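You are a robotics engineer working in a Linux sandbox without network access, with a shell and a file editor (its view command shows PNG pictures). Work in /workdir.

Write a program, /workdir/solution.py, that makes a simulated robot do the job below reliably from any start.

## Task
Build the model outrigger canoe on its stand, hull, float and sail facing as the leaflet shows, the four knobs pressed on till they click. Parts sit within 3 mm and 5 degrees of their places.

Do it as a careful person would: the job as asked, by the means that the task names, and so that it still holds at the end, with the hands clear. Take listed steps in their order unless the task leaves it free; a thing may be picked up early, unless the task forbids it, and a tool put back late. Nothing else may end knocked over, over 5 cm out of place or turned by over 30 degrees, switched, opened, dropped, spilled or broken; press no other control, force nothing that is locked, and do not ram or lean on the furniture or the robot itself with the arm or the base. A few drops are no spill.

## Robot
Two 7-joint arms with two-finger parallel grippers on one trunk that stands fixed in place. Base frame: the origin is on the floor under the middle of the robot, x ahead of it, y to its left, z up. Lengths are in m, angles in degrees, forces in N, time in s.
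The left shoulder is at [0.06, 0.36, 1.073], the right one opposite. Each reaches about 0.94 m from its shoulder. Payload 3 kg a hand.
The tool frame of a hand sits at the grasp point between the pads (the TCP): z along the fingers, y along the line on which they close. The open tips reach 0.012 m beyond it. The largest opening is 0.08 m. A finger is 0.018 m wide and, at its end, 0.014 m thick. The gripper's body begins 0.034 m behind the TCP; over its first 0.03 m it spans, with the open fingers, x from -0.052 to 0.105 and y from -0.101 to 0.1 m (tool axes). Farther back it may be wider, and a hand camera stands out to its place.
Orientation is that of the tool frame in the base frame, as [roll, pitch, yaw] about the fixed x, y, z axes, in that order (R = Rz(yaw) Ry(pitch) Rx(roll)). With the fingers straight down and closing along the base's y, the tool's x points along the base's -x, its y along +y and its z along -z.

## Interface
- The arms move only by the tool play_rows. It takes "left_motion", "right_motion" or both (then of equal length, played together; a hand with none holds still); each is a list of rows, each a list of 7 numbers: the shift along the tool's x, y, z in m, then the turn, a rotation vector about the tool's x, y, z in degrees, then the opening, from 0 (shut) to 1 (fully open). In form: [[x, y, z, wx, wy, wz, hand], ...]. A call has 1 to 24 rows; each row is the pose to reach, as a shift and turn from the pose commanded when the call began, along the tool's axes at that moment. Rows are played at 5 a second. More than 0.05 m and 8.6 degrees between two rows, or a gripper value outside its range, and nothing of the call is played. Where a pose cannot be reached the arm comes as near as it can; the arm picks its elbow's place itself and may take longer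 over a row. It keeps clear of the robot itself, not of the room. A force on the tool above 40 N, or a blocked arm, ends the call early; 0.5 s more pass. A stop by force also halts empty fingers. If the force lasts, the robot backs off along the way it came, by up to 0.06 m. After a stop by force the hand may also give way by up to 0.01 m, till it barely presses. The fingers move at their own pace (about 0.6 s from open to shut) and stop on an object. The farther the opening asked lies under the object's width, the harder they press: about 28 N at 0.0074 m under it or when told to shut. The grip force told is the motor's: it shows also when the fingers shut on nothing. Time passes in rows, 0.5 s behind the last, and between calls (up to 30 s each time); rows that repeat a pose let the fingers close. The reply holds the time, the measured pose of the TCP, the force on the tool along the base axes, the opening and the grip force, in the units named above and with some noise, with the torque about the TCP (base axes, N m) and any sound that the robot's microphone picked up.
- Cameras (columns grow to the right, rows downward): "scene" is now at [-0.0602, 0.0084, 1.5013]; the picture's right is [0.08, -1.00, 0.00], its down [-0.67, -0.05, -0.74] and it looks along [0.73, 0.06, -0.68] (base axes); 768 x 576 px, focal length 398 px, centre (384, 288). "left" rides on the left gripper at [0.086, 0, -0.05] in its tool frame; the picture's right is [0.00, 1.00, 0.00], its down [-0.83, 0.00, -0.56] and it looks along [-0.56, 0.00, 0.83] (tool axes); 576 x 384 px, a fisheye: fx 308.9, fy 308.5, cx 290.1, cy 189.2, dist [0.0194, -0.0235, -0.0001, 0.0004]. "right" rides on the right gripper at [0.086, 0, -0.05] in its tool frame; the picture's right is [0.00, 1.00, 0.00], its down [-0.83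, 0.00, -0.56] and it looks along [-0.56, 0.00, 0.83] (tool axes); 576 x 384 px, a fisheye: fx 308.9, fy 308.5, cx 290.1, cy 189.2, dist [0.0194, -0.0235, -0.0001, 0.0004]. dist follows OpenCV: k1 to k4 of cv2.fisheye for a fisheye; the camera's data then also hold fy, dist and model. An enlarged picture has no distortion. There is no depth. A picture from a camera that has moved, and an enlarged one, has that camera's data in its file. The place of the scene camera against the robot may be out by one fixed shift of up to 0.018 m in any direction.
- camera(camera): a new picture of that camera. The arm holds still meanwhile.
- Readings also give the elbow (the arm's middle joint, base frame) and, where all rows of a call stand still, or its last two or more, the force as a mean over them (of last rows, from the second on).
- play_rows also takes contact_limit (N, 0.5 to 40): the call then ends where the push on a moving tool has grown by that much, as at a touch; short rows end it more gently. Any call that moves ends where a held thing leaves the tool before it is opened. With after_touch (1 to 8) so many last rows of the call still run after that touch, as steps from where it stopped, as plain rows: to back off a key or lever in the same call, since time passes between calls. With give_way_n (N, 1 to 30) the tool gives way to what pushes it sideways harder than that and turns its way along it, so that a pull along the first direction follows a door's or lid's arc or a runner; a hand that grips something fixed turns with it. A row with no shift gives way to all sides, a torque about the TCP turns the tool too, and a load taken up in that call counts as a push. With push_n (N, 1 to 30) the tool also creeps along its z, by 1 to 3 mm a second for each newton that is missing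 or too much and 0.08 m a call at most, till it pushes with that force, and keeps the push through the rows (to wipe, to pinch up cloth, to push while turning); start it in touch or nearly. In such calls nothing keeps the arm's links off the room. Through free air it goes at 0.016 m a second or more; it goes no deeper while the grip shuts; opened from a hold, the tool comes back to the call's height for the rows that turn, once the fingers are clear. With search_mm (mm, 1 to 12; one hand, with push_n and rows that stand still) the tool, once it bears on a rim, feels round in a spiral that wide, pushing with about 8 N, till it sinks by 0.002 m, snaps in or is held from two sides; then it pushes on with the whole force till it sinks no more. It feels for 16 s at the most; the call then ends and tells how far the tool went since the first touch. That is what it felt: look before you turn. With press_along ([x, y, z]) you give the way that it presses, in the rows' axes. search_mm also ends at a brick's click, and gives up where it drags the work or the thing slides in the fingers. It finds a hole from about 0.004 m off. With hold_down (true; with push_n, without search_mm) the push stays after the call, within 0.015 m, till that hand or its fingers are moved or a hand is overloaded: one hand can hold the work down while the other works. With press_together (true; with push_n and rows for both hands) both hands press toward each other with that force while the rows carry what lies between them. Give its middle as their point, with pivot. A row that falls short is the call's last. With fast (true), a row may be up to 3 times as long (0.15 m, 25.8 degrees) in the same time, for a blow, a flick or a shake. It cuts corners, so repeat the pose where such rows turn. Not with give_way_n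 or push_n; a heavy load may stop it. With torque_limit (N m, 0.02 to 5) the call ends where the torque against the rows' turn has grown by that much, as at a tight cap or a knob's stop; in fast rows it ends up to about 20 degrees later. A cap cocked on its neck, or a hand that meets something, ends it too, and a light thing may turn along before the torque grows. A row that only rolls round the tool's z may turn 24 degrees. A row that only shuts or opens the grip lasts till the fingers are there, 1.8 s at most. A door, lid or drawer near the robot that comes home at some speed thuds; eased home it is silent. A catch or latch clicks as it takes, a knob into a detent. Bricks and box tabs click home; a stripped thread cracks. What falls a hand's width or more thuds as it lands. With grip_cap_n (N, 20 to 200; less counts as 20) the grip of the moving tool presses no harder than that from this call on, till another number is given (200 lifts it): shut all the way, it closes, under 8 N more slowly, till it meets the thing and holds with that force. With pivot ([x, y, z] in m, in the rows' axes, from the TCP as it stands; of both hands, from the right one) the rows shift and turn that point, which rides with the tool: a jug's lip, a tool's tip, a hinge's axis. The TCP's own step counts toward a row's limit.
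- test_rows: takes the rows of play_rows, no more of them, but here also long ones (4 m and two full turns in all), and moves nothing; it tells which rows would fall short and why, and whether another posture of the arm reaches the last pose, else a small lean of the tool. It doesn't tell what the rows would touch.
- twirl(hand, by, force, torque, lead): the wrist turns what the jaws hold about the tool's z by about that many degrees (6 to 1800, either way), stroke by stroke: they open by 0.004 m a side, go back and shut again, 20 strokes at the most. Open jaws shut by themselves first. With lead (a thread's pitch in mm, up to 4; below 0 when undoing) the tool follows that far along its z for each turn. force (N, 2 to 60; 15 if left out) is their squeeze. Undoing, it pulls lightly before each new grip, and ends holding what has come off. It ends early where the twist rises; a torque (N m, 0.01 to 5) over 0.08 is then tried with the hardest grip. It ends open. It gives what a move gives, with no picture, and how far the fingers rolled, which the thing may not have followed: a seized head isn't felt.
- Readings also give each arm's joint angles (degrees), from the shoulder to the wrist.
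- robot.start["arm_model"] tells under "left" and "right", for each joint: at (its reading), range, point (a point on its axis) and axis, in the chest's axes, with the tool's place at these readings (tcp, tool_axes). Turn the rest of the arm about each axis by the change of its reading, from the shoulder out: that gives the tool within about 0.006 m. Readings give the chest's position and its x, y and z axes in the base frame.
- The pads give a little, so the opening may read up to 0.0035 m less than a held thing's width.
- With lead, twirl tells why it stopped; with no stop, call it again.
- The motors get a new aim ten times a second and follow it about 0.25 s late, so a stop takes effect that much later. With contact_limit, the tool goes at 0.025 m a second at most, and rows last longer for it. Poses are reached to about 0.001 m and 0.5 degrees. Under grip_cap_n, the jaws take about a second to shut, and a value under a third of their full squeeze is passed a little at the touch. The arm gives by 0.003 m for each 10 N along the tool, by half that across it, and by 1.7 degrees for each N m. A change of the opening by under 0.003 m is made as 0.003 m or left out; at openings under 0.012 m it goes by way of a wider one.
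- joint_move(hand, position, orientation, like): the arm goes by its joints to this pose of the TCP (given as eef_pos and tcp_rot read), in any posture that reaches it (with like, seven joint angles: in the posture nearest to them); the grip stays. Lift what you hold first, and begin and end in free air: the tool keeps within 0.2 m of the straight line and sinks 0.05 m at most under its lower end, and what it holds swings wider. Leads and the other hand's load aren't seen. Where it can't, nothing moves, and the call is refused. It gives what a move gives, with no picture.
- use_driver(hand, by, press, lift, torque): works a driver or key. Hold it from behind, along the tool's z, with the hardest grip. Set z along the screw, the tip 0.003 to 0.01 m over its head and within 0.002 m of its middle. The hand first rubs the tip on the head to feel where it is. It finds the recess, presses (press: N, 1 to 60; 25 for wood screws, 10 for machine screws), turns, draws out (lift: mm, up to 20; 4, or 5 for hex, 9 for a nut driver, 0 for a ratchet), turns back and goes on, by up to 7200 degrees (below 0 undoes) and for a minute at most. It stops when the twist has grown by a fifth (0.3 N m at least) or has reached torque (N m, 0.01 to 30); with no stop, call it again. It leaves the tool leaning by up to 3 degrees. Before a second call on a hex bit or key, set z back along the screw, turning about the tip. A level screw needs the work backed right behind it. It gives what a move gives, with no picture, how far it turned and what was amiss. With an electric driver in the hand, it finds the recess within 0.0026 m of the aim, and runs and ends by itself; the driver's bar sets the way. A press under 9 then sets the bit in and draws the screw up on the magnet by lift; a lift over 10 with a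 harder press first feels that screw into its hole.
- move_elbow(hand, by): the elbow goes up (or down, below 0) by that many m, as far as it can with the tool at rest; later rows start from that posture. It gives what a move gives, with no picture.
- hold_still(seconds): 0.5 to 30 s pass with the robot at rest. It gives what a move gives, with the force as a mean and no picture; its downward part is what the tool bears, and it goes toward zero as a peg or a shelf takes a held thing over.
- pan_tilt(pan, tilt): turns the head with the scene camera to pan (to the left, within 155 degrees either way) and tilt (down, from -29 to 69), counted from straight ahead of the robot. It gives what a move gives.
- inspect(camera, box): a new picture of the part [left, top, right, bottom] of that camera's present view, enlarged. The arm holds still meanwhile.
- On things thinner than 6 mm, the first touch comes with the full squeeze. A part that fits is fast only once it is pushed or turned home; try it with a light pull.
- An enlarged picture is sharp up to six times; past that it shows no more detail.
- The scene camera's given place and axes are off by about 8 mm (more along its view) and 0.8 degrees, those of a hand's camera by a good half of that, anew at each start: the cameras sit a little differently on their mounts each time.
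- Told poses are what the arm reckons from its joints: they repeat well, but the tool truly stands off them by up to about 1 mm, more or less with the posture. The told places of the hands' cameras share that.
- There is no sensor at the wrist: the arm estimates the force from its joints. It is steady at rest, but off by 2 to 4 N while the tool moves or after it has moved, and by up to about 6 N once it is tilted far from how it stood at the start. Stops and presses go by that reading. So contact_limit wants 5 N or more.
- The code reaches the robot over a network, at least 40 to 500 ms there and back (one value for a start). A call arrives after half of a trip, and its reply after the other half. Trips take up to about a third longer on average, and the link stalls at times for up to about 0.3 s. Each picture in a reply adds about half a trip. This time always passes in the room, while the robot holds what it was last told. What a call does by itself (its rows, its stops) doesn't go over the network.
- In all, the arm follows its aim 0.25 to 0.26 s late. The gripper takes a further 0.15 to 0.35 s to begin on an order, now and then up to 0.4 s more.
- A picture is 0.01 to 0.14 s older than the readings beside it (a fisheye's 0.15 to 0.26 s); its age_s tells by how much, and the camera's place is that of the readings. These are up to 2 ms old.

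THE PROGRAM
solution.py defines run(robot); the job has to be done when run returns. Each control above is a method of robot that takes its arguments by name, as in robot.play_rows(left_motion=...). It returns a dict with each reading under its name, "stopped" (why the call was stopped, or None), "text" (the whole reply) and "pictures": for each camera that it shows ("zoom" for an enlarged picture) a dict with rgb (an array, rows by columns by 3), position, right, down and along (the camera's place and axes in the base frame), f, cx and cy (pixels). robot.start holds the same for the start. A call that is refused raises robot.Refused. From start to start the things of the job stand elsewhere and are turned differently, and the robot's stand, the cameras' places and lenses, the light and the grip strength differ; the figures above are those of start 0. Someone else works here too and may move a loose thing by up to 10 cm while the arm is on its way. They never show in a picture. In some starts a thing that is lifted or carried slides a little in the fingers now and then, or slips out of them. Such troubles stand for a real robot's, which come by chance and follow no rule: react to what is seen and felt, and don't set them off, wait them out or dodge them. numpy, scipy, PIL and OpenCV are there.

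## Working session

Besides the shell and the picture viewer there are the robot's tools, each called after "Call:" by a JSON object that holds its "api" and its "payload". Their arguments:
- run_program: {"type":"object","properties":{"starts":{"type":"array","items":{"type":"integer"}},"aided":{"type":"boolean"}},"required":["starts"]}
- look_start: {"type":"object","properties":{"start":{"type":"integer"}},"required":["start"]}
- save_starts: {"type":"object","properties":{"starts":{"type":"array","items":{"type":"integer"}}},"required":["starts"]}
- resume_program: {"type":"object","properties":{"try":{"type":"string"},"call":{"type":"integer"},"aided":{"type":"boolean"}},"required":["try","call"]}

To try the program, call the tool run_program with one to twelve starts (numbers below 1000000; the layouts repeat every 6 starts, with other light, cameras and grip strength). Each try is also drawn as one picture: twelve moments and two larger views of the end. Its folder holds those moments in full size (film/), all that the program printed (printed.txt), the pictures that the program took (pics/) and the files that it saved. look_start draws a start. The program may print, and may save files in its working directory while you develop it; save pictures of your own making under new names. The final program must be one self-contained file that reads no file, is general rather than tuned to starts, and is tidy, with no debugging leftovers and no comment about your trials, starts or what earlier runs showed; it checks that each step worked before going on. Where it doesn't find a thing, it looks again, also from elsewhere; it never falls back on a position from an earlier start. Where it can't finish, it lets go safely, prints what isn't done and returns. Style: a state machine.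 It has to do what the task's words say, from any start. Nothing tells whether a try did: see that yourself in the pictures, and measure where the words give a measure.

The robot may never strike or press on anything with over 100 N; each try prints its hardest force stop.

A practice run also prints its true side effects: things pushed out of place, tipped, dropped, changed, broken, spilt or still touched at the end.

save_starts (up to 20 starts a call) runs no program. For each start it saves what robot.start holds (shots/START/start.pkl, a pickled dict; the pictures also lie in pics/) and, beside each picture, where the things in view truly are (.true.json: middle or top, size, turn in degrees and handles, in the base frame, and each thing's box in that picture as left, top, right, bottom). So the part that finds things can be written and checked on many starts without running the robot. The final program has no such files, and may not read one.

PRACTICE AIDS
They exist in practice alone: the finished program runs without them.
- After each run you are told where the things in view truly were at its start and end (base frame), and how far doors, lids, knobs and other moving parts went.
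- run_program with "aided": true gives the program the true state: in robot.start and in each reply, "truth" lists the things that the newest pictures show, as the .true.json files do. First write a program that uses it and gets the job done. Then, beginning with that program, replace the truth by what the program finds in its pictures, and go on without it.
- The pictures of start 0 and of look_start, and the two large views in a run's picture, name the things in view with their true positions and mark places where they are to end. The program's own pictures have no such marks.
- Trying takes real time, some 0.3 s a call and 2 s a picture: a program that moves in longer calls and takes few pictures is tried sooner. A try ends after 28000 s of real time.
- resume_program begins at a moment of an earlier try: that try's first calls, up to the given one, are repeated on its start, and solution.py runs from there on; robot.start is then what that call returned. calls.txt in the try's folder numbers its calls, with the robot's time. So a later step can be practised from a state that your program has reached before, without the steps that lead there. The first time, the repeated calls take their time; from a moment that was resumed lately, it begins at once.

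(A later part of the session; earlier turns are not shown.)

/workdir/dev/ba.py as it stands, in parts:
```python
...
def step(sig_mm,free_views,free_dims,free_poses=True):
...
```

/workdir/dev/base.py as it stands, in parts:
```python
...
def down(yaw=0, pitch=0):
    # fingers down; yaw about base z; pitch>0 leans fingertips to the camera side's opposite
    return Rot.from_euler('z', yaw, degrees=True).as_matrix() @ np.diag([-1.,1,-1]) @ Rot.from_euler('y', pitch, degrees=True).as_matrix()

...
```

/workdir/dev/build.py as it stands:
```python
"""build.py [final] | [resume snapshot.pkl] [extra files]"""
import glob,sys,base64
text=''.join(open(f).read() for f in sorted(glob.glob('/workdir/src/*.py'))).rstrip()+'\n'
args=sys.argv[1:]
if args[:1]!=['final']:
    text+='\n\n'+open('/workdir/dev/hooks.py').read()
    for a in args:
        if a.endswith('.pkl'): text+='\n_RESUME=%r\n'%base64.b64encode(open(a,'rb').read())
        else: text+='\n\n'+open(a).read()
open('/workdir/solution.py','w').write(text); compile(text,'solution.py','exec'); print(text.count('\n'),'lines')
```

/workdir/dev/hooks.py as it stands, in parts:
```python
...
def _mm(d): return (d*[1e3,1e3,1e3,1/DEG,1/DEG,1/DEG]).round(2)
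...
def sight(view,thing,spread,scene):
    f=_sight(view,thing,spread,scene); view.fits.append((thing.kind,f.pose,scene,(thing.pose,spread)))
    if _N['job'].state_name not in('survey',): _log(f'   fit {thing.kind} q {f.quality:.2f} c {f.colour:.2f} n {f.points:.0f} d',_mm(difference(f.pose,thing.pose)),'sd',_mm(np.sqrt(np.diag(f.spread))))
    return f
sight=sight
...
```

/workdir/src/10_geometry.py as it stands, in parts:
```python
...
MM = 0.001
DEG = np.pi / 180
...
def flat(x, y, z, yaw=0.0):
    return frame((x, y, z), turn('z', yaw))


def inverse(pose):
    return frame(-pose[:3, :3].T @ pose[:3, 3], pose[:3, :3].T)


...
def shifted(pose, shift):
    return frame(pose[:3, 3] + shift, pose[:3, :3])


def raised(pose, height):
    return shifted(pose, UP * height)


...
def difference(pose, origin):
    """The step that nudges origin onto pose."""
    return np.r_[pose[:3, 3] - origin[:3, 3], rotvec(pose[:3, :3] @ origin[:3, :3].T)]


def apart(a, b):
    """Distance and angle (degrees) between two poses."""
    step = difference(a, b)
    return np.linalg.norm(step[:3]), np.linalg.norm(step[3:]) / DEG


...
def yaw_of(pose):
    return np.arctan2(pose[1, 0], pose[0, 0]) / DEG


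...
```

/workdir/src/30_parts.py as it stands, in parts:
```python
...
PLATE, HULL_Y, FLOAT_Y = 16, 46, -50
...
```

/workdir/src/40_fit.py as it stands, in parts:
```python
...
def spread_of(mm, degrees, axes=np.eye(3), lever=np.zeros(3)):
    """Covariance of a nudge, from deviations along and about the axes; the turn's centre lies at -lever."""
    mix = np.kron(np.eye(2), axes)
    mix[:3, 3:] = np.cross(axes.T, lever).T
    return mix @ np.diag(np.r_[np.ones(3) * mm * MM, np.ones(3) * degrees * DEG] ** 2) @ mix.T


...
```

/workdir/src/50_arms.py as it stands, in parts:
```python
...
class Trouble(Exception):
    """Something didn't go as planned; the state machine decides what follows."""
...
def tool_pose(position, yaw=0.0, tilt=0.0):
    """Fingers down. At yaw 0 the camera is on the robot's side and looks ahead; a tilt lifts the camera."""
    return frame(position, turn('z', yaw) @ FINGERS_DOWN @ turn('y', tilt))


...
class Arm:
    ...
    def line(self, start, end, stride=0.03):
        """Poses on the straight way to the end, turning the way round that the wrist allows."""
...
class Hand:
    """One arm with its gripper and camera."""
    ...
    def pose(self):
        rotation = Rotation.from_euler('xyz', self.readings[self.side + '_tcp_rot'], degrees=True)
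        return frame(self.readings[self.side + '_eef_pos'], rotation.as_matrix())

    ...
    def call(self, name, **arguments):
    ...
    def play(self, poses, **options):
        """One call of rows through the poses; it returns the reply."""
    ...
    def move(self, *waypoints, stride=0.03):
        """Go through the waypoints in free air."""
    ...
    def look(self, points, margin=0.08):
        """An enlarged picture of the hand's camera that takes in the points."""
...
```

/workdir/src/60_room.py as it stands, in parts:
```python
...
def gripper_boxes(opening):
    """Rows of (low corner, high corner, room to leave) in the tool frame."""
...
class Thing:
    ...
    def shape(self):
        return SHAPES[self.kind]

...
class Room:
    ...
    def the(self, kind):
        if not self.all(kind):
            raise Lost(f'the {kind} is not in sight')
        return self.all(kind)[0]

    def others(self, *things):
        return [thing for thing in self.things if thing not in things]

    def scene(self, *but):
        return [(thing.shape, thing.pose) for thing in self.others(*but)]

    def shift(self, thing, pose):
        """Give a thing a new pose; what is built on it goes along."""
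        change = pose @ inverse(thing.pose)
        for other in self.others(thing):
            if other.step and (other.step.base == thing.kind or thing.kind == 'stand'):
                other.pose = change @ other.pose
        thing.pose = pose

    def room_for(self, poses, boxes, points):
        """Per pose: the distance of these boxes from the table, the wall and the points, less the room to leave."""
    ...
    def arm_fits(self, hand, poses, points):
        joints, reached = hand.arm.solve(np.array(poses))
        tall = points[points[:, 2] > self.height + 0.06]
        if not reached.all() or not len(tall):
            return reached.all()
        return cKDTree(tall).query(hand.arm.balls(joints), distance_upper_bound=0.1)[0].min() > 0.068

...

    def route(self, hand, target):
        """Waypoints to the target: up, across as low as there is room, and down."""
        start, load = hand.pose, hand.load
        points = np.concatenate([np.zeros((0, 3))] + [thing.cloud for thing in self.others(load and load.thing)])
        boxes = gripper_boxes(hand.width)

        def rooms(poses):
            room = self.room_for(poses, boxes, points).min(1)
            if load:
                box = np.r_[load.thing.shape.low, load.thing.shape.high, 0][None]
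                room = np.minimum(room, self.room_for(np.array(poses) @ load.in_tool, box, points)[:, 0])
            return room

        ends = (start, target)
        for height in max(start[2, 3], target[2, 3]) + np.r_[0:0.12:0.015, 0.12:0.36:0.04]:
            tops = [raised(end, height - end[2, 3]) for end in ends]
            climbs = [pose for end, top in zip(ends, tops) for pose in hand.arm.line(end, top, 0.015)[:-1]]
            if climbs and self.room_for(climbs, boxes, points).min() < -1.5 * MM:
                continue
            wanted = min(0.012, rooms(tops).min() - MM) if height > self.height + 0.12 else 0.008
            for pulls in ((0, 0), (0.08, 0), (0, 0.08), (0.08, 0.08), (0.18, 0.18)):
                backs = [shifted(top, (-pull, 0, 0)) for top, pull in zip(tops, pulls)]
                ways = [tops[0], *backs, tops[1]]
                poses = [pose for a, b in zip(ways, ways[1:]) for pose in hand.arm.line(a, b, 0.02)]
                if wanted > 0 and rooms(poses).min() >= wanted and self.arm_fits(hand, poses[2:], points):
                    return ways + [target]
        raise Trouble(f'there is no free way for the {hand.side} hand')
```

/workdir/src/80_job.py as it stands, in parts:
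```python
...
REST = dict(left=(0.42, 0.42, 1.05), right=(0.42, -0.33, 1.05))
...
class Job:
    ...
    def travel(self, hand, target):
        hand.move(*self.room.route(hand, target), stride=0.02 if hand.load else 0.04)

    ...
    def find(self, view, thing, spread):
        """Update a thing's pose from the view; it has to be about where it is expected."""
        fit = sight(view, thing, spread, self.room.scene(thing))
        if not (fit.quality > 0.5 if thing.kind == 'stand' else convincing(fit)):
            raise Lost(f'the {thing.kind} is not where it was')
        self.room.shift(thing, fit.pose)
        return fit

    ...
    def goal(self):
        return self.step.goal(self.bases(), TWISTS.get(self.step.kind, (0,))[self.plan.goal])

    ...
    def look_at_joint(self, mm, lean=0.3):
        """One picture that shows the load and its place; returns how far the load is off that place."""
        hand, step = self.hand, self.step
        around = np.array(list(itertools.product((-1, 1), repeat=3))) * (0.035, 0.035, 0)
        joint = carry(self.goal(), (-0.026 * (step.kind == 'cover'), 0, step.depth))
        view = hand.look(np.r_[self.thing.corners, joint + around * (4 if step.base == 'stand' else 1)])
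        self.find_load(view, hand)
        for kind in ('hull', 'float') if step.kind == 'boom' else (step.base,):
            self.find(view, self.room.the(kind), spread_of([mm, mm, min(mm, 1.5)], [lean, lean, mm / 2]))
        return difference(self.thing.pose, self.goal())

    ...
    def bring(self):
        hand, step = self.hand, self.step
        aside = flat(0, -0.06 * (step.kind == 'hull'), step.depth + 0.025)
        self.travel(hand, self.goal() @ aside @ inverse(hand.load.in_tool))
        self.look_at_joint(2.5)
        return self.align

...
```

```bash
cd /workdir && python3 - <<'E'
p='src/60_room.py'; s=open(p).read()
i=s.index("    def route(self, hand, target):")
s=s[:i]+'''    def route(self, hand, target):
        """Waypoints to the target: up, across where there is room, and down."""
        load, boxes = hand.load, gripper_boxes(max(hand.width, hand.opening))
        points = np.concatenate([np.zeros((0, 3))] + [thing.cloud for thing in self.others(load and load.thing)])

        def free(way, margin):
            poses = way[:1] + [pose for a, b in zip(way, way[1:]) for pose in hand.arm.line(a, b, 0.02)]
            if self.room_for(poses, boxes, points).min() < margin:
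                return False
            if load and margin > 0:
                box = np.r_[load.thing.shape.low, load.thing.shape.high, 0][None]
                if self.room_for(np.array(poses) @ load.in_tool, box, points).min() < margin:
                    return False
            return self.arm_fits(hand, poses[1:], points)

        def exits(end):
            ways = []
            for rise in (0, 0.02, 0.05, 0.09, 0.14, 0.2, 0.27):
                top = raised(end, rise)
                if rise and not free([raised(end, 0.01), top], -2 * MM):
                    break
                backs = [shifted(top, (-pull, 0, pull / 2)) for pull in (0.08, 0.2) if top[0, 3] - pull > 0.4]
                ways += [way for way in [[top, top]] + [[top, back] for back in backs] if free(way, 0.008)]
            return ways

        def cost(way):
            places = np.array([pose[:3, 3] for pose in [hand.pose] + way])
            low = np.maximum(0, self.height + 0.14 - places[2:4, 2]).sum()
            return np.linalg.norm(np.diff(places, axis=0), axis=1).sum() + 15 * low * apart(way[1], way[2])[0]

        ways = [out + back[::-1] + [target] for out, back in itertools.product(exits(hand.pose), exits(target))]
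        for margin in (0.015, 0.008):
            for way in sorted(ways, key=cost):
                if free(way[1:3], margin):
                    return way
        raise Trouble(f'there is no free way for the {hand.side} hand')


'''
open(p,'w').write(s)
p='src/80_job.py'; s=open(p).read()
s=s.replace('''        fit = sight(view, thing, spread, self.room.scene(thing))
        if not (fit''','''        rest = self.room.height + {'stand': PLATE * MM, None: 0}.get(thing.step and thing.step.base, np.nan)
        if thing.kind != 'sail' and np.isfinite(rest):
            self.room.shift(thing, flat(*thing.pose[:2, 3], rest, yaw_of(thing.pose)))
        fit = sight(view, thing, spread, self.room.scene(thing))
        if not (fit''')
s=s.replace('''        for kind in ('hull', 'float') if step.kind == 'boom' else (step.base,):
            self.find(view, self.room.the(kind), spread_of([mm, mm, min(mm, 1.5)], [lean, lean, mm / 2]))''','''        for kind in {'boom': ('hull', 'float'), 'hull': ()}.get(step.kind, (step.base,)):
            self.find(view, self.room.the(kind), spread_of([mm, mm, 0.7], [lean, lean, mm / 2]))''')
s=s.replace('''        aside = flat(0, -0.06 * (step.kind == 'hull'), step.depth + 0.025)
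        self.travel(hand, self.goal() @ aside @ inverse(hand.load.in_tool))
''','''        if step.kind == 'hull':
            stand = self.room.the('stand')
            for side in (-0.17, 0.08):
                self.travel(hand, self.goal() @ flat(0.02, side, 0.09) @ inverse(hand.load.in_tool))
                self.find(hand.look(stand.corners), stand, spread_of([2, 2, 0.7], [0.2, 0.2, 1]))
        self.travel(hand, raised(self.goal(), step.depth + 0.025) @ inverse(hand.load.in_tool))
''')
open(p,'w').write(s)
p='dev/hooks.py'; s=open(p).read()
s=s.replace(""",'sd',_mm(np.sqrt(np.diag(f.spread))))""",""",'sd %.2f'%(1e3*np.sqrt(np.diag(f.spread))[:3].max()),'at',(f.pose[:3,3]*1e3).round(1),'%.1f'%yaw_of(f.pose),(f.pose[:2,2]/DEG).round(1))""")
open(p,'w').write(s)
E
python3 dev/build.py runs/012_start0/s0039_bring.pkl
```

```text
1522 lines
```

Call:
{"api": "resume_program", "payload": {"try": "012_start0", "call": 39}}

```text
start 0: the program ran to its end; ended at 114 s after 23 calls; force stops 0; side effects: none; picture: runs/015_start0/film.png
truly, at the start (base frame, m): canoe stand middle [0.804, 0.092, 0.751], turned -93.0 degrees; canoe hull middle [0.643, 0.061, 0.772], turned -81.0 degrees; outrigger float middle [0.865, 0.28, 0.772], turned 0.0 degrees; canoe sail middle [0.852, -0.254, 0.859], turned 155.0 degrees; deck cover middle [0.826, 0.35, 0.763], turned 163.0 degrees; canoe seat middle [0.606, 0.308, 0.749], turned -85.0 degrees; cross boom middle [0.788, -0.093, 0.745], turned -10.0 degrees; deck cover middle [0.842, 0.444, 0.763], turned 35.0 degrees; canoe seat middle [0.707, 0.4, 0.749], turned -92.0 degrees; cross boom middle [0.809, -0.151, 0.745], turned 2.0 degrees; boom knob middle [0.655, -0.194, 0.747], turned 160.0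 degrees; boom knob middle [0.641, -0.245, 0.747], turned 145.0 degrees; boom knob middle [0.697, -0.166, 0.747], turned 165.0 degrees; boom knob middle [0.706, -0.224, 0.747], turned 162.0 degrees; mast holder middle [0.796, -0.229, 0.756], turned 155.0 degrees; leaflet middle [1.037, 0.025, 0.873], turned -88.0 degrees
truly, at the end (base frame, m): canoe stand middle [0.626, 0.059, 0.751], turned -92.0 degrees; canoe hull middle [0.671, 0.058, 0.789], turned -91.0 degrees; outrigger float middle [0.865, 0.28, 0.772], turned 0.0 degrees; canoe sail middle [0.852, -0.254, 0.859], turned 155.0 degrees; deck cover middle [0.826, 0.35, 0.763], turned 163.0 degrees; canoe seat middle [0.606, 0.308, 0.749], turned -85.0 degrees; cross boom middle [0.788, -0.093, 0.745], turned -10.0 degrees; deck cover middle [0.842, 0.444, 0.763], turned 35.0 degrees; canoe seat middle [0.707, 0.4, 0.749], turned -92.0 degrees; cross boom middle [0.809, -0.151, 0.745], turned 2.0 degrees; boom knob middle [0.655, -0.194, 0.747], turned 160.0 degrees; boom knob middle [0.641, -0.245, 0.747], turned 145.0 degrees; boom knob middle [0.697, -0.166, 0.747], turned 165.0 degrees; boom knob middle [0.706, -0.224, 0.747], turned 162.0 degrees; mast holder middle [0.796, -0.229, 0.756], turned 155.0 degrees; leaflet middle [1.037, 0.025, 0.873], turned -88.0 degrees
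trouble: the hull is not where it was
```

```bash
cd /workdir && cat runs/015*/log.txt | cut -c1-170 | head -120
```

```text
== bring hull (call 39, 0s cpu)
c40 82.4 play_rows r 20  [524.8 -27.8 886.4] yaw 88 F [-0.6 -0.3 -2.3] w 48.1 j3 25 j7 -43 ey -0.29  
c41 84.0 play_rows r 4  [501.3  45.  883.7] yaw 88 F [-0.3 -0.4 -4.2] w 48.1 j3 26 j7 -35 ey -0.26  
c42 view 1 right f=404
   fit stand q 0.80 c 0.56 n 465 d [ 0.22 -1.09 -0.99  0.02  0.14 -0.05] sd 0.17 at [626.3  58.5 739. ] -92.0 [ 0.1 -0. ]
c43 89.0 play_rows r 13  [751.1  33.5 881.7] yaw 87 F [-1.4  0.4 -2.7] w 48.1 j3 18 j7 -52 ey -0.22  
c44 view 2 right f=398
   fit stand q 0.64 c -0.94 n 381 d [-1.89  1.16 -1.32  0.41 -0.52 -0.15] sd 0.19 at [624.4  59.7 738.7] -92.2 [-0.5 -0.4]
c45 93.2 play_rows r 8  [670.3  57.5 824.9] yaw 88 F [ 0.1  0.1 -2.6] w 48.1 j3 19 j7 -44 ey -0.23  
c46 view 3 right f=243
   fit hull q 0.80 c 0.73 n 629 d [ 0.07 -0.15  0.27  0.14 -0.17 -0.07] sd 0.07 at [670.5  57.2 787. ] -92.2 [-0.4 -0.5]
== align hull (call 46, 4s cpu)
c47 95.9 play_rows r 5  [670.3  57.3 803.6] yaw 88 F [-0.9  0.6 -1.8] w 48.1 j3 18 j7 -44 ey -0.23  
c48 view 4 right f=243
   fit hull q 0.81 c 0.75 n 629 d [-0.01  0.01  0.01  0.01  0.01 -0.  ] sd 0.07 at [670.8  57.  765.7] -92.2 [-0.9 -0.5]
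SAY   miss [ 0.61 -0.8  10.61] [ 0.12 -0.35  0.01]
c49 98.1 play_rows r 2  [669.4  58.6 804.1] yaw 88 F [ 0.   1.4 -2.6] w 48.1 j3 19 j7 -44 ey -0.23  
c50 view 5 right f=243
   fit hull q 0.81 c 0.73 n 630 d [-0.01 -0.   -0.01 -0.01  0.    0.01] sd 0.07 at [669.5  58.3 766.2] -92.2 [-0.3 -0.5]
SAY   miss [-0.7   0.51 11.1 ] [0.13 0.25 0.02]
c51 100.2 play_rows r 2  [669.7  57.5 804.6] yaw 88 F [ 1.  -0.2 -2.2] w 48.1 j3 18 j7 -44 ey -0.23  
c52 view 6 right f=243
   fit hull q 0.81 c 0.75 n 630 d [ 0. -0. -0.  0. -0. -0.] sd 0.07 at [670.2  56.9 766.7] -92.2 [-0.9 -0. ]
SAY   miss [-0.01 -0.93 11.6 ] [-0.39 -0.33  0.02]
c53 102.4 play_rows r 2  [670.3  59.5 804. ] yaw 88 F [ 1.  -0.1 -0.8] w 48.1 j3 18 j7 -44 ey -0.23  
c54 view 7 right f=243
   fit hull q 0.81 c 0.73 n 630 d [ 0.01  0.    0.    0.   -0.   -0.01] sd 0.07 at [670.5  59.2 766.1] -92.2 [-0.4 -0.5]
SAY   miss [ 0.28  1.41 11.  ] [0.13 0.15 0.01]
c55 104.5 play_rows r 2  [670.3  57.5 803.7] yaw 88 F [ 0.3  0.8 -2. ] w 48.1 j3 18 j7 -44 ey -0.23  
c56 view 8 right f=243
   fit hull q 0.81 c 0.75 n 630 d [-0.01 -0.   -0.   -0.    0.    0.01] sd 0.07 at [670.4  57.2 765.8] -92.2 [-0.3 -0.5]
SAY   miss [ 0.21 -0.59 10.69] [0.13 0.25 0.02]
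== enter hull (call 56, 6s cpu)
c57 107.1 play_rows r 4  [670.   57.7 797.2] yaw 88 F [ 0.9 -1.1 -0.8] w 48.1 j3 18 j7 -44 ey -0.23  
c58 view 9 right f=243
   fit hull q 0.81 c 0.76 n 629 d [-0.01  0.01  0.02  0.02  0.01  0.  ] sd 0.07 at [670.5  57.6 759.3] -92.2 [-0.9 -0.7]
SAY   entered [ 0.3  -0.26  4.22] [ 0.33 -0.34  0.02] [ 0.9 -1.1 -0.8] 0.663857048049387
== seat hull (call 58, 7s cpu)
c59 109.5 play_rows r 2 {'contact_limit': 6} [669.9  57.8 797.2] yaw 88 F [ 0.5 -0.8 -2.8] w 48.1 j3 18 j7 -44 ey -0.23 stopped in row 2 (right hand): the force on the to
SAY   seated [ 0.5 -0.8 -2.8] 4.216887933981228
c60 111.1 play_rows r 2  [670.   57.8 797.1] yaw 88 F [ 0.8  0.3 -0.4] w 55.9 j3 18 j7 -44 ey -0.23  
c61 112.9 play_rows r 5  [670.1  58.5 836.6] yaw 88 F [ 0.4 -0.5 -1. ] w 55.9 j3 19 j7 -44 ey -0.23  
== check hull (call 61, 7s cpu)
c62 view 10 right f=225
   fit stand q 0.70 c -0.27 n 293 d [ 0.75 -0.27 -0.92 -0.04 -0.59  0.19] sd 0.16 at [625.1  59.4 739.1] -92.0 [-0.6  0. ]
   fit hull q 0.45 c 0.55 n 467 d [ 3.24 -2.48 -1.12 -0.24  0.84  0.75] sd 0.18 at [674.2  55.4 738.9] -91.2 [0.8 0.2]
SAY trouble: the hull is not where it was
```

```bash
cd /workdir && grep -h "stopped in" runs/015*/log.txt; cat dev/x_motion2.py; cat runs/010*/printed.txt | cut -c1-160 | head -90
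```

```text
c59 109.5 play_rows r 2 {'contact_limit': 6} [669.9  57.8 797.2] yaw 88 F [ 0.5 -0.8 -2.8] w 48.1 j3 18 j7 -44 ey -0.23 stopped in row 2 (right hand): the force on the tool changed by as much as was asked; the commanded pose now lies on the row's line, as far along as the tool got stopped in row 2 (right hand): the force on the tool changed by as much as was asked; the commanded pose now lies on the row's line, as far along as the tool got
def run(robot):
    np.set_printoptions(precision=2,suppress=True,linewidth=160)
    rd=dict(robot.start); H={s:Hand(robot,s,rd) for s in('left','right')}
    h=H['left']; h.move(tool_pose((0.67,0.1,0.9),-90)); print(h.joints/DEG)
    r=h.call('move_elbow',hand='left',by=0.2); print(h.joints/DEG,h.pose[:3,3],r['time_s'],r['text'][:200])
    h.move(tool_pose((0.67,0.1,0.9),0)); print(h.joints/DEG); h.call('move_elbow',hand='left',by=0.2); print(h.joints/DEG)
    P=h.pose[:3,3].copy(); cmd=np.zeros(3); f=open('log.txt','w')
    def go(*ts,**kw):
        nonlocal cmd
        rows=[[float(x) for x in (np.array(t)-cmd)*[-1e-3,1e-3,-1e-3]]+[0,0,0,1] for t in ts]; cmd=np.array(ts[-1],float)
        h.call('play_rows',left_motion=rows,**kw); e=(h.pose[:3,3]-P)*1e3-cmd
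        print(cmd,e,(h.joints/DEG).round(2),rd['left_tcp_rot'],h.force,rd['time_s'],file=f); return e
    for name,seq in dict(zAB=[[(0,0,5)],[(0,0,0)]],xAB=[[(5,0,0)],[(0,0,0)]],yAB=[[(0,5,0)],[(0,0,0)]],zABA=[[(0,0,5),(0,0,0),(0,0,0),(0,0,0)]],still=[[(0,0,0)]]).items():
        print(name,file=f); E=[]
        for i in range(6):
            E.append(np.concatenate([go(*s) for s in seq]))
        print(name,np.mean(E,0),np.std(E,0))
    print('ramp x',np.array([go((x,0,0))[0] for x in np.r_[np.arange(1,13),np.arange(11,-1,-1)]*0.25]))
    print('ramp y',np.array([go((0,x,0))[1] for x in np.r_[np.arange(1,13),np.arange(11,-1,-1)]*0.25]))
    print('ramp z',np.array([go((0,0,x)) for x in np.arange(1,13)*-1.5]).T)
[  6.1  32.6  19.1 100.4 -13.2  49.2 -58.9]
[  6.1  32.7  19.1 100.4 -13.2  49.3 -58.9] [0.67 0.1  0.9 ] 4.5 time_s: 4.5
left_eef_pos: [0.6698, 0.1, 0.8999]
left_tcp_rot: [-179.9, 0.2, 90.0]
left_ft_force: [0.2, -0.2, 1.5]
left_torque: [0.02, -0.06, -0.07]
left_grip_width: 0.0801
left_grip_force: 0.1
left_jo
[ 20.3  31.2   3.3 100.6  -2.5  48.4  24.9]
[ 20.2  31.2   3.3 100.6  -2.5  48.4  24.8]
zAB [0.28 0.17 0.17 0.47 0.25 0.63] [0.11 0.27 0.23 0.16 0.29 0.2 ]
xAB [0.63 0.48 0.48 0.6  0.23 0.2 ] [0.3  0.13 0.37 0.25 0.19 0.32]
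yAB [0.7  0.32 0.2  0.22 0.3  0.38] [0.2  0.19 0.34 0.16 0.28 0.2 ]
zABA [0.27 0.45 0.43] [0.05 0.08 0.25]
still [0.2 0.3 0.6] [0. 0. 0.]
ramp x [ 0.05  0.9   0.55  0.3   0.05 -0.2   0.45  0.1  -0.15 -0.4  -0.65  0.3   0.45  0.7   0.25  0.5   0.75  0.1   0.45  0.7   0.95  1.2   0.45  0.7 ]
ramp y [-0.05 -0.3   0.65  0.3   0.05 -0.2  -0.45  0.4   0.05 -0.2  -0.45 -0.7  -0.45 -0.2   0.05  0.3   0.55  0.8   0.05  0.4   0.65  0.9   1.15 -0.1 ]
ramp z [[ 0.6  0.6  0.5  0.4  0.5  0.6  0.3  0.2  0.3  0.5  0.4  0.3]
 [ 0.   0.1  0.  -0.1  0.   0.  -0.1  0.2  0.   0.   0.  -0.1]
 [ 0.9 -0.   0.8  0.5  0.5  0.8  0.3  0.4  0.5  0.8  0.2  0.9]]
```

```bash
cd /workdir && cat dev/x_motion.py; cat runs/009*/printed.txt | cut -c1-160 | head -70
```

```text
import pickle
def run(robot):
    np.set_printoptions(precision=2,suppress=True,linewidth=160)
    rd=dict(robot.start); H={s:Hand(robot,s,rd) for s in('left','right')}
    H['left'].move(tool_pose((0.47,0.27,1.12))); H['right'].move(tool_pose((0.45,-0.2,1.12)))
    for s,h in H.items():
        h.calibrate(); h.grip(0)
        y0,y1=(-0.12,0.58) if s=='left' else (-0.48,0.25)
        v=h.look(np.array([[x,y,0.74] for x in(0.52,1.0) for y in(y0,y1)]),0)
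        pickle.dump(dict(pic=dict(rgb=v.rgb,f=v.f,cx=v.centre[0]+.5,cy=v.centre[1]+.5),pose=v.pose,tcp=h.pose,width=h.width),open(s+'_survey.pkl','wb'))
        print(s,difference(h.mount,CAMERA_MOUNT)*[1e3,1e3,1e3,57,57,57],v.f)
    if abs(robot.start['left_eef_pos'][0]-0.667)>1e-3: return
    pickle.dump({k:v for k,v in robot.start.items()},open('start.pkl','wb'))
    H['right'].move(tool_pose((0.40,-0.36,1.05)))
    h=H['left']; rng=np.random.default_rng(0)
    for P in (tool_pose((0.67,0.15,0.9),90),tool_pose((0.67,-0.1,0.9),-90),tool_pose((0.85,0.35,0.88),180,25),tool_pose((0.67,0.1,0.9),0)):
        h.move(P); q,ok=h.arm.solve(P[None]); print('joints',h.joints/DEG,q[0]/DEG,ok,difference(h.pose,P)*[1e3,1e3,1e3,57,57,57],h.force)
    def err(P): return difference(h.pose,P)[:3]*1e3
    for mode in('plain','wiggle','wiggle2','vert'):
        E=[]
        for i in range(6):
            h.play([shifted(P,np.r_[rng.normal(size=2)*0.002,0.002])]); p0=h.pose
            if mode=='plain': rows=[P,P]
            if mode=='wiggle': rows=[shifted(P,0.002*(1-k/12)*np.array([np.cos(k*np.pi/2),np.sin(k*np.pi/2),np.cos(k*np.pi/2+1)])) for k in range(13)]
            if mode=='wiggle2': rows=[shifted(P,0.0015*(1-k/20)*np.array([np.cos(k*np.pi/3),np.sin(k*np.pi/3),np.cos(k*np.pi/3+1)])) for k in range(21)]
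            if mode=='vert': rows=[raised(P,z) for z in(0.005,0.01,0.008,0.005,0.002,0,0)]
            h.play(rows); e1=err(P); h.play([P if mode=='plain' else r for r in rows]); e2=err(P); h.call('hold_still',seconds=2); E.append(np.r_[e1,e2,err(P)])
        print(mode); print(np.array(E))
left [-1.2  -0.38 -6.69 -0.18 -0.12 -0.46] 357.8
right [ 1.8  -3.57  1.8   0.04  0.06  0.3 ] 349.0
joints [ 14.2  28.3   5.3 105.3  -3.8  46.6 111.7] [ 18.99  28.23   0.   105.4   -0.    46.36 108.99] [ True] [ 0.  -0.5  1.5  0.2 -0.1  0.2] [-1.6 -0.7 -0.2]
joints [ 16.   56.4  34.6  65.1 -30.8  67.2 -40.2] [ 37.03  50.68   0.    66.55  -0.    62.77 -52.97] [ True] [-0.3 -0.1  0.1  0.1  0.1 -0.2] [ 1.5  0.4 -0.3]
joints [ -30.3   55.6   39.4   83.2  -54.6   32.4 -149.4] [   0.72   46.28    0.     86.67   -0.82   22.05 -178.59] [ True] [-0.9   0.2  -0.2  -0.09 -0.3  -0.14
joints [  3.1  33.   22.4 100.6 -15.9  49.6  32.5] [ 23.09  31.04   0.   100.7   -0.    48.26  23.09] [ True] [-1.   2.   0.6  0.1 -0.  -0.3] [0.7 0.  0.9]
plain
[[ 0.3 -0.5 -0.3 -0.7  0.3 -0.1 -0.7  0.3 -0.2]
 [ 0.2  0.  -0.8  0.3  0.  -0.6  0.3  0.  -0.7]
 [-0.5  0.6  0.2  0.6 -0.7  0.2  0.5 -0.6  0.2]
 [ 0.5  0.6  0.2 -0.8  0.   0.  -0.8  0.1  0. ]
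 [-0.2  0.1 -0.2 -0.3 -0.1 -0.2 -0.3  0.  -0.2]
 [-0.6 -0.4 -0.4  0.4 -0.1 -0.5  0.4 -0.1 -0.4]]
wiggle
[[-0.3  0.1 -0.5  0.8  0.  -0.3  0.8  0.  -0.3]
 [ 0.4 -0.8 -0.4 -0.2  0.6  0.2 -0.2  0.6  0.2]
 [ 0.2  0.1  0.  -0.7 -0.4  0.  -0.7 -0.4 -0.1]
 [-0.5  0.1  0.1 -0.4 -0.2  0.2 -0.4 -0.2  0.2]
 [-0.4  0.7 -0.1 -0.1 -0.2 -0.3 -0.1 -0.1 -0.3]
 [ 0.3  0.4  0.5  0.  -0.5 -0.2  0.  -0.5 -0.2]]
wiggle2
[[-0.6 -0.1  0.2  0.4 -0.6  0.7  0.4 -0.6  0.7]
 [ 0.2  0.5  0.1 -0.1 -0.4 -0.6  0.  -0.4 -0.6]
 [ 0.1 -0.2  0.8 -0.5 -0.3  0.  -0.5 -0.3  0. ]
 [ 0.3 -0.7  0.8 -0.8  0.   0.  -0.8  0.   0. ]
 [ 0.1  0.1  0.5 -0.2  0.4 -0.6 -0.2  0.4 -0.6]
 [ 0.5  0.1  0.2 -0.2  0.5 -0.3 -0.2  0.5 -0.2]]
vert
[[ 0.2  0.3  0.9  0.2  0.1 -0.8  0.2  0.1 -0.7]
 [ 0.3 -0.2 -0.1  0.1 -0.1  0.8  0.1 -0.1  0.9]
 [-0.1  0.1 -0.8 -0.5  0.1  0.3 -0.6  0.1  0.4]
 [-1.3 -0.4 -0.4  0.1  0.5 -0.1  0.1  0.5  0. ]
 [-0.8 -0.3 -0.3  0.5 -0.1 -0.2  0.6  0.  -0.2]
 [-0.4 -0.1 -0.8 -0.3  0.3  0.  -0.3  0.2  0. ]]
```

```bash
cd /workdir && cat > dev/x_motion3.py <<'E'
def run(robot):
    np.set_printoptions(precision=2,suppress=True,linewidth=160)
    rd=dict(robot.start); H={s:Hand(robot,s,rd) for s in('left','right')}
    _N['job']=None; f=open('exp.txt','w'); rng=np.random.default_rng(0); out={}
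    for side,P in (('right',tool_pose((0.67,0.06,0.9),88)),('left',tool_pose((0.67,0.15,0.9),-92)),('left',tool_pose((0.6,0.1,0.9),0))):
        H['left' if side=='right' else 'right'].move(tool_pose(REST['left' if side=='right' else 'right']))
        h=H[side]; h.move(P); h.play([P,P]); cmd=h.pose; P=h.pose
        def go(poses,**kw):
            nonlocal cmd
            rows=[[*map(float,difference(inverse(cmd)@p,np.eye(4))*[1,1,1,1/DEG,1/DEG,1/DEG]),1.0] for p in poses]; cmd=poses[-1]
            r=h.call('play_rows',**{side+'_motion':rows},**kw); return np.r_[_mm(difference(h.pose,cmd)),h.joints/DEG,r['stopped'] is not None]
        for mode in ('short','long','slow','two','big'):
            E=[]
            for i in range(7):
                T=shifted(P,np.r_[rng.uniform(-.6,.6,2),0]*MM); R=lambda z:raised(T,z*MM)
                if mode=='short': e=go([R(2.5),T])
                if mode=='long': e=go([R(4),R(8),R(8),R(6),R(4),R(2),T])
                if mode=='slow': e=go([R(3),R(6),R(6)]+[R(z) for z in np.arange(5.5,-.1,-.5)])
                if mode=='two': go([R(4),R(8)]); e=go([R(4),T])
                if mode=='big': e=go([R(12),R(24),R(24),R(16),R(8),T])
                e2=go([R(-2),R(-4)]); e3=go([R(-6),R(-8)])
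                E.append([e,e2,e3])
            E=np.array(E); out[side,round(P[1,3],2),mode]=E
            print(side,mode,'mean',E[:,0,:6].mean(0),'sd',E[:,0,:6].std(0),'next',(E[:,1,:2]-E[:,0,:2]).mean(0),(E[:,1,:2]-E[:,0,:2]).std(0),'then',(E[:,2,:2]-E[:,1,:2]).std(0),file=f)
    pickle.dump(out,open('exp.pkl','wb'))
E
python3 dev/build.py dev/x_motion3.py
```

```text
1547 lines
```

Call:
{"api": "run_program", "payload": {"starts": [0]}}

```text
start 0: the program ran to its end; ended at 526 s after 345 calls; force stops 0; side effects: none; picture: runs/016_start0/film.png
truly, at the start (base frame, m): canoe stand middle [0.804, 0.092, 0.751], turned -93.0 degrees; canoe hull middle [0.643, 0.061, 0.772], turned -81.0 degrees; outrigger float middle [0.865, 0.28, 0.772], turned 0.0 degrees; canoe sail middle [0.852, -0.254, 0.859], turned 155.0 degrees; deck cover middle [0.826, 0.35, 0.763], turned 163.0 degrees; canoe seat middle [0.606, 0.308, 0.749], turned -85.0 degrees; cross boom middle [0.788, -0.093, 0.745], turned -10.0 degrees; deck cover middle [0.842, 0.444, 0.763], turned 35.0 degrees; canoe seat middle [0.707, 0.4, 0.749], turned -92.0 degrees; cross boom middle [0.809, -0.151, 0.745], turned 2.0 degrees; boom knob middle [0.655, -0.194, 0.747], turned 160.0 degrees; boom knob middle [0.641, -0.245, 0.747], turned 145.0 degrees; boom knob middle [0.697, -0.166, 0.747], turned 165.0 degrees; boom knob middle [0.706, -0.224, 0.747], turned 162.0 degrees; mast holder middle [0.796, -0.229, 0.756], turned 155.0 degrees; leaflet middle [1.037, 0.025, 0.873], turned -88.0 degrees
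truly, at the end (base frame, m): canoe stand middle [0.804, 0.092, 0.751], turned -93.0 degrees; canoe hull middle [0.643, 0.061, 0.772], turned -81.0 degrees; outrigger float middle [0.865, 0.28, 0.772], turned 0.0 degrees; canoe sail middle [0.852, -0.254, 0.859], turned 155.0 degrees; deck cover middle [0.826, 0.35, 0.763], turned 163.0 degrees; canoe seat middle [0.606, 0.308, 0.749], turned -85.0 degrees; cross boom middle [0.788, -0.093, 0.745], turned -10.0 degrees; deck cover middle [0.842, 0.444, 0.763], turned 35.0 degrees; canoe seat middle [0.707, 0.4, 0.749], turned -92.0 degrees; cross boom middle [0.809, -0.151, 0.745], turned 2.0 degrees; boom knob middle [0.655, -0.194, 0.747], turned 160.0 degrees; boom knob middle [0.641, -0.245, 0.747], turned 145.0 degrees; boom knob middle [0.697, -0.166, 0.747], turned 165.0 degrees; boom knob middle [0.706, -0.224, 0.747], turned 162.0 degrees; mast holder middle [0.796, -0.229, 0.756], turned 155.0 degrees; leaflet middle [1.037, 0.025, 0.873], turned -88.0 degrees
```

```bash
cd /workdir && cat runs/016*/exp.txt; python3 -c "
import pickle,numpy as np,glob
np.set_printoptions(precision=2,suppress=True,linewidth=160)
d=pickle.load(open(glob.glob('runs/016*/exp.pkl')[0],'rb'))
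for k in list(d)[:2]: print(k); print(d[k][:4].reshape(-1,14)[:,:13])"
```

```text
right short mean [-0.1  -0.03 -0.21  0.    0.    0.  ] sd [0.18 0.18 0.15 0.   0.   0.  ] next [-0.21  0.01] [0.43 0.24] then [0.25 0.17]
right long mean [ 0.12 -0.06 -0.64  0.    0.    0.  ] sd [0.15 0.19 0.23 0.   0.   0.  ] next [0.07 0.09] [0.16 0.19] then [0.2  0.13]
right slow mean [ 0.48  0.02 -0.44  0.    0.    0.  ] sd [0.21 0.24 0.35 0.   0.   0.  ] next [0.01 0.04] [0.19 0.19] then [0.24 0.11]
right two mean [ 0.62  0.25 -0.33  0.    0.    0.  ] sd [0.18 0.18 0.21 0.   0.   0.  ] next [0.1  0.04] [0.05 0.09] then [0.18 0.21]
right big mean [ 1.11  0.2  -0.39  0.    0.    0.  ] sd [0.22 0.13 0.16 0.   0.   0.  ] next [-0.07 -0.11] [0.14 0.15] then [0.17 0.14]
left short mean [ 0.58  0.09 -0.43  0.   -0.01  0.  ] sd [0.26 0.14 0.4  0.   0.03 0.  ] next [-0.01  0.01] [0.23 0.15] then [0.09 0.15]
left long mean [ 0.69 -0.38 -0.36  0.04  0.    0.  ] sd [0.3  0.13 0.32 0.05 0.   0.  ] next [-0.23  0.06] [0.17 0.24] then [0.24 0.15]
left slow mean [ 0.58 -0.55 -0.4   0.    0.    0.  ] sd [0.33 0.38 0.37 0.   0.   0.  ] next [-0.1   0.03] [0.21 0.17] then [0.12 0.07]
left two mean [ 0.66 -1.   -0.57  0.07  0.    0.  ] sd [0.24 0.48 0.2  0.05 0.   0.  ] next [-0.11  0.04] [0.1 0.2] then [0.16 0.05]
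left big mean [ 1.09 -1.43 -0.67  0.2  -0.01  0.03] sd [0.27 0.21 0.45 0.19 0.01 0.05] next [-0.1  0. ] [0.19 0.09] then [0.17 0.13]
left short mean [-0.03  0.02 -0.03 -0.2   0.1   0.  ] sd [0.29 0.27 0.28 0.   0.   0.  ] next [ 0.2  -0.06] [0.37 0.18] then [0.09 0.14]
left long mean [ 0.06  0.48 -0.04 -0.2   0.1   0.  ] sd [0.23 0.22 0.22 0.   0.   0.  ] next [ 0.41 -0.1 ] [0.25 0.19] then [0.13 0.16]
left slow mean [ 0.24  0.65  0.23 -0.2   0.1   0.  ] sd [0.13 0.3  0.29 0.   0.   0.  ] next [ 0.1  -0.23] [0.13 0.14] then [0.15 0.5 ]
left two mean [ 0.6   1.28  0.09 -0.2   0.11  0.  ] sd [0.32 0.25 0.24 0.   0.03 0.  ] next [ 0.07 -0.14] [0.18 0.19] then [0.05 0.12]
left big mean [ 1.1   1.59  0.26 -0.2   0.1   0.  ] sd [0.25 0.44 0.27 0.   0.   0.  ] next [-0.03 -0.04] [0.17 0.18] then [0.08 0.23]
('right', np.float64(0.06), 'short')
[[ -0.26  -0.22  -0.3    0.     0.     0.    21.5   46.6   18.2   76.4  -15.5   59.1  -45.7 ]
 [ -0.26  -0.12  -0.2    0.     0.     0.    21.6   46.9   18.1   76.4  -15.6   58.8  -45.7 ]
 [ -0.46  -0.22  -1.    -0.1    0.    -0.    21.6   47.2   18.    76.5  -15.7   58.3  -45.6 ]
 [ -0.25   0.18   0.     0.     0.     0.    21.5   46.4   18.2   76.5  -15.5   59.1  -45.7 ]
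 [ -0.15  -0.12  -0.5   -0.1    0.    -0.    21.6   46.7   18.1   76.7  -15.6   58.7  -45.6 ]
 [ -0.35  -0.12  -0.4    0.     0.     0.    21.6   47.    18.    76.8  -15.7   58.3  -45.6 ]
 [ -0.08   0.    -0.4    0.     0.     0.    21.7   46.7   18.1   76.1  -15.5   59.2  -45.7 ]
 [ -0.28  -0.2   -0.4    0.     0.     0.    21.7   47.    18.1   76.1  -15.6   58.9  -45.7 ]
 [ -0.08  -0.1   -0.1    0.     0.     0.    21.7   47.3   18.    76.2  -15.7   58.5  -45.6 ]
 [  0.27   0.22  -0.3    0.     0.     0.    21.6   46.7   18.1   76.1  -15.5   59.2  -45.7 ]
 [ -0.93   0.12  -0.2   -0.1    0.    -0.    21.7   46.8   18.1   76.5  -15.6   58.8  -45.6 ]
 [ -0.43  -0.18  -0.1   -0.1    0.    -0.    21.7   47.2   18.    76.4  -15.6   58.5  -45.6 ]]
('right', np.float64(0.06), 'long')
[[  0.02  -0.01  -1.     0.     0.     0.    21.6   46.7   18.1   76.2  -15.5   59.1  -45.8 ]
 [  0.12   0.19  -0.4    0.     0.     0.    21.6   46.9   18.    76.3  -15.5   58.8  -45.7 ]
 [ -0.08   0.09  -0.4   -0.1    0.    -0.    21.7   47.3   17.9   76.3  -15.6   58.4  -45.7 ]
 [ -0.04  -0.25  -0.6    0.     0.     0.    21.6   46.7   18.1   76.1  -15.4   59.2  -45.8 ]
 [  0.06  -0.25  -0.9    0.     0.     0.    21.7   47.1   18.    76.2  -15.5   58.8  -45.7 ]
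 [  0.06  -0.05  -0.1    0.     0.     0.    21.7   47.3   17.9   76.2  -15.6   58.5  -45.7 ]
 [ -0.06   0.09  -0.5    0.     0.     0.    21.6   46.6   18.1   76.4  -15.4   59.1  -45.7 ]
 [  0.04   0.09  -0.3    0.     0.     0.    21.7   46.8   18.    76.4  -15.5   58.7  -45.7 ]
 [ -0.16  -0.11  -0.2   -0.1    0.    -0.    21.7   47.2   17.9   76.5  -15.6   58.4  -45.6 ]
 [  0.27  -0.25  -0.7    0.     0.     0.    21.6   46.5   18.    76.4  -15.4   59.1  -45.8 ]
 [  0.17   0.25  -0.5    0.     0.     0.    21.7   46.8   18.    76.5  -15.5   58.7  -45.7 ]
 [  0.27   0.15  -0.3    0.     0.     0.    21.7   47.1   17.9   76.6  -15.6   58.3  -45.6 ]]
```

```bash
cd /workdir && python3 -c "
import pickle,numpy as np,glob
np.set_printoptions(precision=1,suppress=True,linewidth=250)
d=pickle.load(open(glob.glob('runs/016*/exp.pkl')[0],'rb')); K=list(d)
for g in range(3):
  for ax in (0,1):
    print(K[5*g][:2],ax); print(np.array([d[k][:,:,ax].ravel() for k in K[5*g:5*g+5]]))
  print(np.array([d[k][[0,-1],0,6:13].ravel() for k in K[5*g:5*g+5]]))
"
```

```text
('right', np.float64(0.06)) 0
[[-0.3 -0.3 -0.5 -0.2 -0.1 -0.3 -0.1 -0.3 -0.1  0.3 -0.9 -0.4 -0.1 -0.1 -0.2  0.  -0.3 -0.3 -0.2 -0.2 -0. ]
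 [ 0.   0.1 -0.1 -0.   0.1  0.1 -0.1  0.  -0.2  0.3  0.2  0.3  0.2  0.4 -0.1  0.4  0.2  0.3  0.1  0.4  0.3]
 [ 0.6  0.3  0.4  0.2  0.2  0.2  0.5  0.5  0.8  0.3  0.5 -0.   0.3  0.5  0.5  0.8  0.6  0.8  0.7  0.9  1. ]
 [ 0.8  0.9  0.9  0.9  1.   1.1  0.3  0.4  0.6  0.5  0.7  0.4  0.6  0.6  0.8  0.6  0.7  0.7  0.7  0.8  0.6]
 [ 0.9  0.7  1.   0.7  0.5  0.4  1.2  1.   1.2  1.4  1.3  1.2  1.1  1.1  1.2  1.2  1.4  1.2  1.3  1.3  1.3]]
('right', np.float64(0.06)) 1
[[-0.2 -0.1 -0.2  0.2 -0.1 -0.1  0.  -0.2 -0.1  0.2  0.1 -0.2 -0.2 -0.1 -0.2 -0.2  0.3 -0.   0.1  0.1  0.3]
 [-0.   0.2  0.1 -0.2 -0.2 -0.1  0.1  0.1 -0.1 -0.2  0.2  0.1 -0.3 -0.3 -0.3  0.2  0.1  0.   0.   0.  -0.2]
 [ 0.3  0.1 -0.1  0.1  0.3  0.1  0.1 -0.1  0.   0.  -0.1 -0.1  0.   0.1  0.  -0.5 -0.2 -0.2  0.   0.2  0. ]
 [-0.  -0.  -0.1  0.3  0.4  0.3  0.1  0.1  0.2  0.4  0.3  0.3  0.   0.1 -0.1  0.4  0.4  0.4  0.4  0.6  0. ]
 [ 0.3  0.2  0.4  0.2  0.1 -0.1  0.2 -0.2 -0.2  0.1  0.2  0.2  0.2  0.2 -0.   0.4  0.2 -0.  -0.  -0.1 -0.1]]
[[ 21.5  46.6  18.2  76.4 -15.5  59.1 -45.7  21.6  46.6  18.1  76.3 -15.4  59.2 -45.8]
 [ 21.6  46.7  18.1  76.2 -15.5  59.1 -45.8  21.8  46.8  18.   75.9 -15.4  59.3 -45.8]
 [ 21.8  46.8  18.   75.9 -15.4  59.3 -45.8  21.8  46.7  17.9  76.  -15.3  59.2 -45.9]
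 [ 21.8  46.7  17.9  76.  -15.3  59.2 -45.9  21.8  46.7  17.8  76.  -15.2  59.2 -45.9]
 [ 21.9  46.8  17.8  75.9 -15.2  59.3 -45.9  21.9  46.7  17.6  76.  -15.1  59.2 -46. ]]
('left', np.float64(0.15)) 0
[[ 0.6  0.7  0.7  0.7  0.6  0.6  0.5  0.9  0.9  0.9  0.6  0.7  0.1  0.2  0.4  0.9  0.6  0.8  0.6  0.6  0.6]
 [ 0.9  0.6  1.   0.2  0.3  0.8  1.1  0.7  0.4  0.4  0.3  0.5  1.1  0.7  0.8  0.6  0.4  0.8  0.5  0.2  0.6]
 [ 0.5  0.7  0.7  0.9  0.7  0.6  0.1  0.   0.1  0.8  0.6  0.7  0.5  0.7  0.7  1.1  0.7  0.8  0.2 -0.   0.3]
 [ 0.3  0.3  0.6  0.6  0.4  0.6  0.5  0.4  0.5  0.6  0.6  0.7  1.   0.9  1.   1.   0.7  0.5  0.6  0.5  0.8]
 [ 1.   0.9  0.9  0.9  0.6  0.9  0.7  0.6  0.8  1.5  1.2  1.5  0.9  0.9  0.9  1.4  1.4  1.3  1.1  1.2  1.4]]
('left', np.float64(0.15)) 1
[[-0.   0.3 -0.2  0.1  0.1 -0.1  0.1  0.2  0.1 -0.2 -0.2 -0.3  0.2  0.2  0.2  0.1  0.1  0.   0.3  0.1 -0. ]
 [-0.3  0.  -0.1 -0.4 -0.5 -0.5 -0.4 -0.6 -0.7 -0.3 -0.2 -0.6 -0.2 -0.4 -0.3 -0.7 -0.7 -0.8 -0.5  0.  -0.2]
 [-0.4 -0.6 -0.5  0.  -0.1  0.  -0.8 -0.8 -0.7 -0.5 -0.5 -0.5 -1.2 -0.8 -0.9 -0.8 -0.7 -0.6 -0.2 -0.2 -0.1]
 [-0.3 -0.5 -0.6 -0.3 -0.4 -0.4 -1.4 -1.1 -1.1 -1.1 -1.2 -1.3 -0.9 -1.  -1.  -1.3 -1.1 -1.1 -1.7 -1.4 -1.5]
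 [-1.3 -1.3 -1.3 -1.6 -1.4 -1.2 -1.1 -1.1 -1.  -1.4 -1.4 -1.3 -1.7 -1.7 -1.5 -1.6 -1.6 -1.6 -1.4 -1.6 -1.2]]
[[ 15.3  28.3   4.  105.4  -2.4  46.2 -71.5  14.8  28.3   4.5 105.5  -2.8  46.1 -71.3]
 [ 14.7  28.4   4.6 105.4  -2.9  46.2 -71.2  15.6  28.2   3.6 105.6  -2.2  46.1 -71.6]
 [ 15.5  28.4   3.8 105.3  -2.3  46.2 -71.6  14.9  28.2   4.5 105.4  -2.8  46.3 -71.2]
 [ 14.8  28.4   4.7 105.3  -2.9  46.3 -71.1  15.8  28.3   3.7 105.3  -2.2  46.3 -71.4]
 [ 15.5  28.5   3.9 105.1  -2.4  46.4 -71.4  16.1  28.6   3.3 104.9  -2.6  46.5 -71.1]]
('left', np.float64(0.1)) 0
[[-0.3  0.1  0.1  0.1  0.1 -0.   0.2  0.2  0.3 -0.3  0.7  0.7 -0.3 -0.1  0.   0.5  0.3  0.3 -0.1 -0.1  0.1]
 [-0.3  0.6  0.5 -0.   0.3  0.2  0.3  0.4  0.6  0.3  0.8  0.8  0.   0.3  0.4 -0.1  0.5  0.3  0.3  0.5  0.6]
 [ 0.   0.2  0.1  0.3  0.3  0.5  0.3  0.5  0.7  0.   0.3  0.5  0.3  0.3  0.1  0.4  0.5  0.6  0.3  0.2  0.3]
 [ 0.6  0.6  0.7  0.2  0.4  0.5  0.3  0.6  0.7  0.4  0.4  0.5  0.6  0.9  0.9  1.3  1.1  1.2  0.7  0.6  0.6]
 [ 1.2  0.8  0.9  1.2  1.1  1.3  0.7  0.7  1.   0.7  0.9  1.1  1.3  1.3  1.5  1.2  1.2  1.6  1.3  1.4  1.5]]
('left', np.float64(0.1)) 1
[[-0.2 -0.3 -0.3  0.3  0.1 -0.1  0.  -0.1 -0.1 -0.3  0.  -0.2 -0.3 -0.2 -0.3  0.4  0.1  0.1  0.2  0.1 -0.3]
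 [ 0.2  0.1  0.2  0.7  0.2  0.5  0.2  0.3  0.   0.3  0.4  0.3  0.7  0.8  0.9  0.6  0.4  0.5  0.7  0.4  0.3]
 [ 0.6  0.3  0.3  0.1 -0.1  1.   0.9  0.7  0.6  0.6  0.2  0.3  0.5  0.1  0.9  0.8  0.8  0.5  1.1  1.   0.9]
 [ 1.1  0.7  0.8  1.1  1.1  0.9  1.   0.7  0.5  1.4  1.2  1.1  1.6  1.3  1.2  1.7  1.8  1.7  1.1  1.2  0.9]
 [ 0.9  1.2  1.1  1.   1.   1.5  1.6  1.4  1.4  1.9  2.   1.7  1.8  1.7  1.8  2.   1.9  1.8  2.   1.7  1.6]]
[[ 34.8  21.8  -9.4 116.3   5.   42.3  22.5  34.4  21.7  -8.9 116.4   4.7  42.2  22.7]
 [ 36.3  21.9 -10.9 116.4   5.8  42.2  22.   35.3  21.8 -10.  116.3   5.3  42.3  22.2]
 [ 35.2  21.9  -9.8 116.2   5.2  42.3  22.3  34.4  21.8  -9.1 116.2   4.8  42.3  22.6]
 [ 34.3  21.8  -8.9 116.3   4.7  42.2  22.6  35.2  22.  -10.  116.1   5.3  42.4  22.1]
 [ 35.   21.8  -9.7 116.3   5.1  42.3  22.3  35.2  21.9 -10.  116.2   5.3  42.3  22.1]]
```

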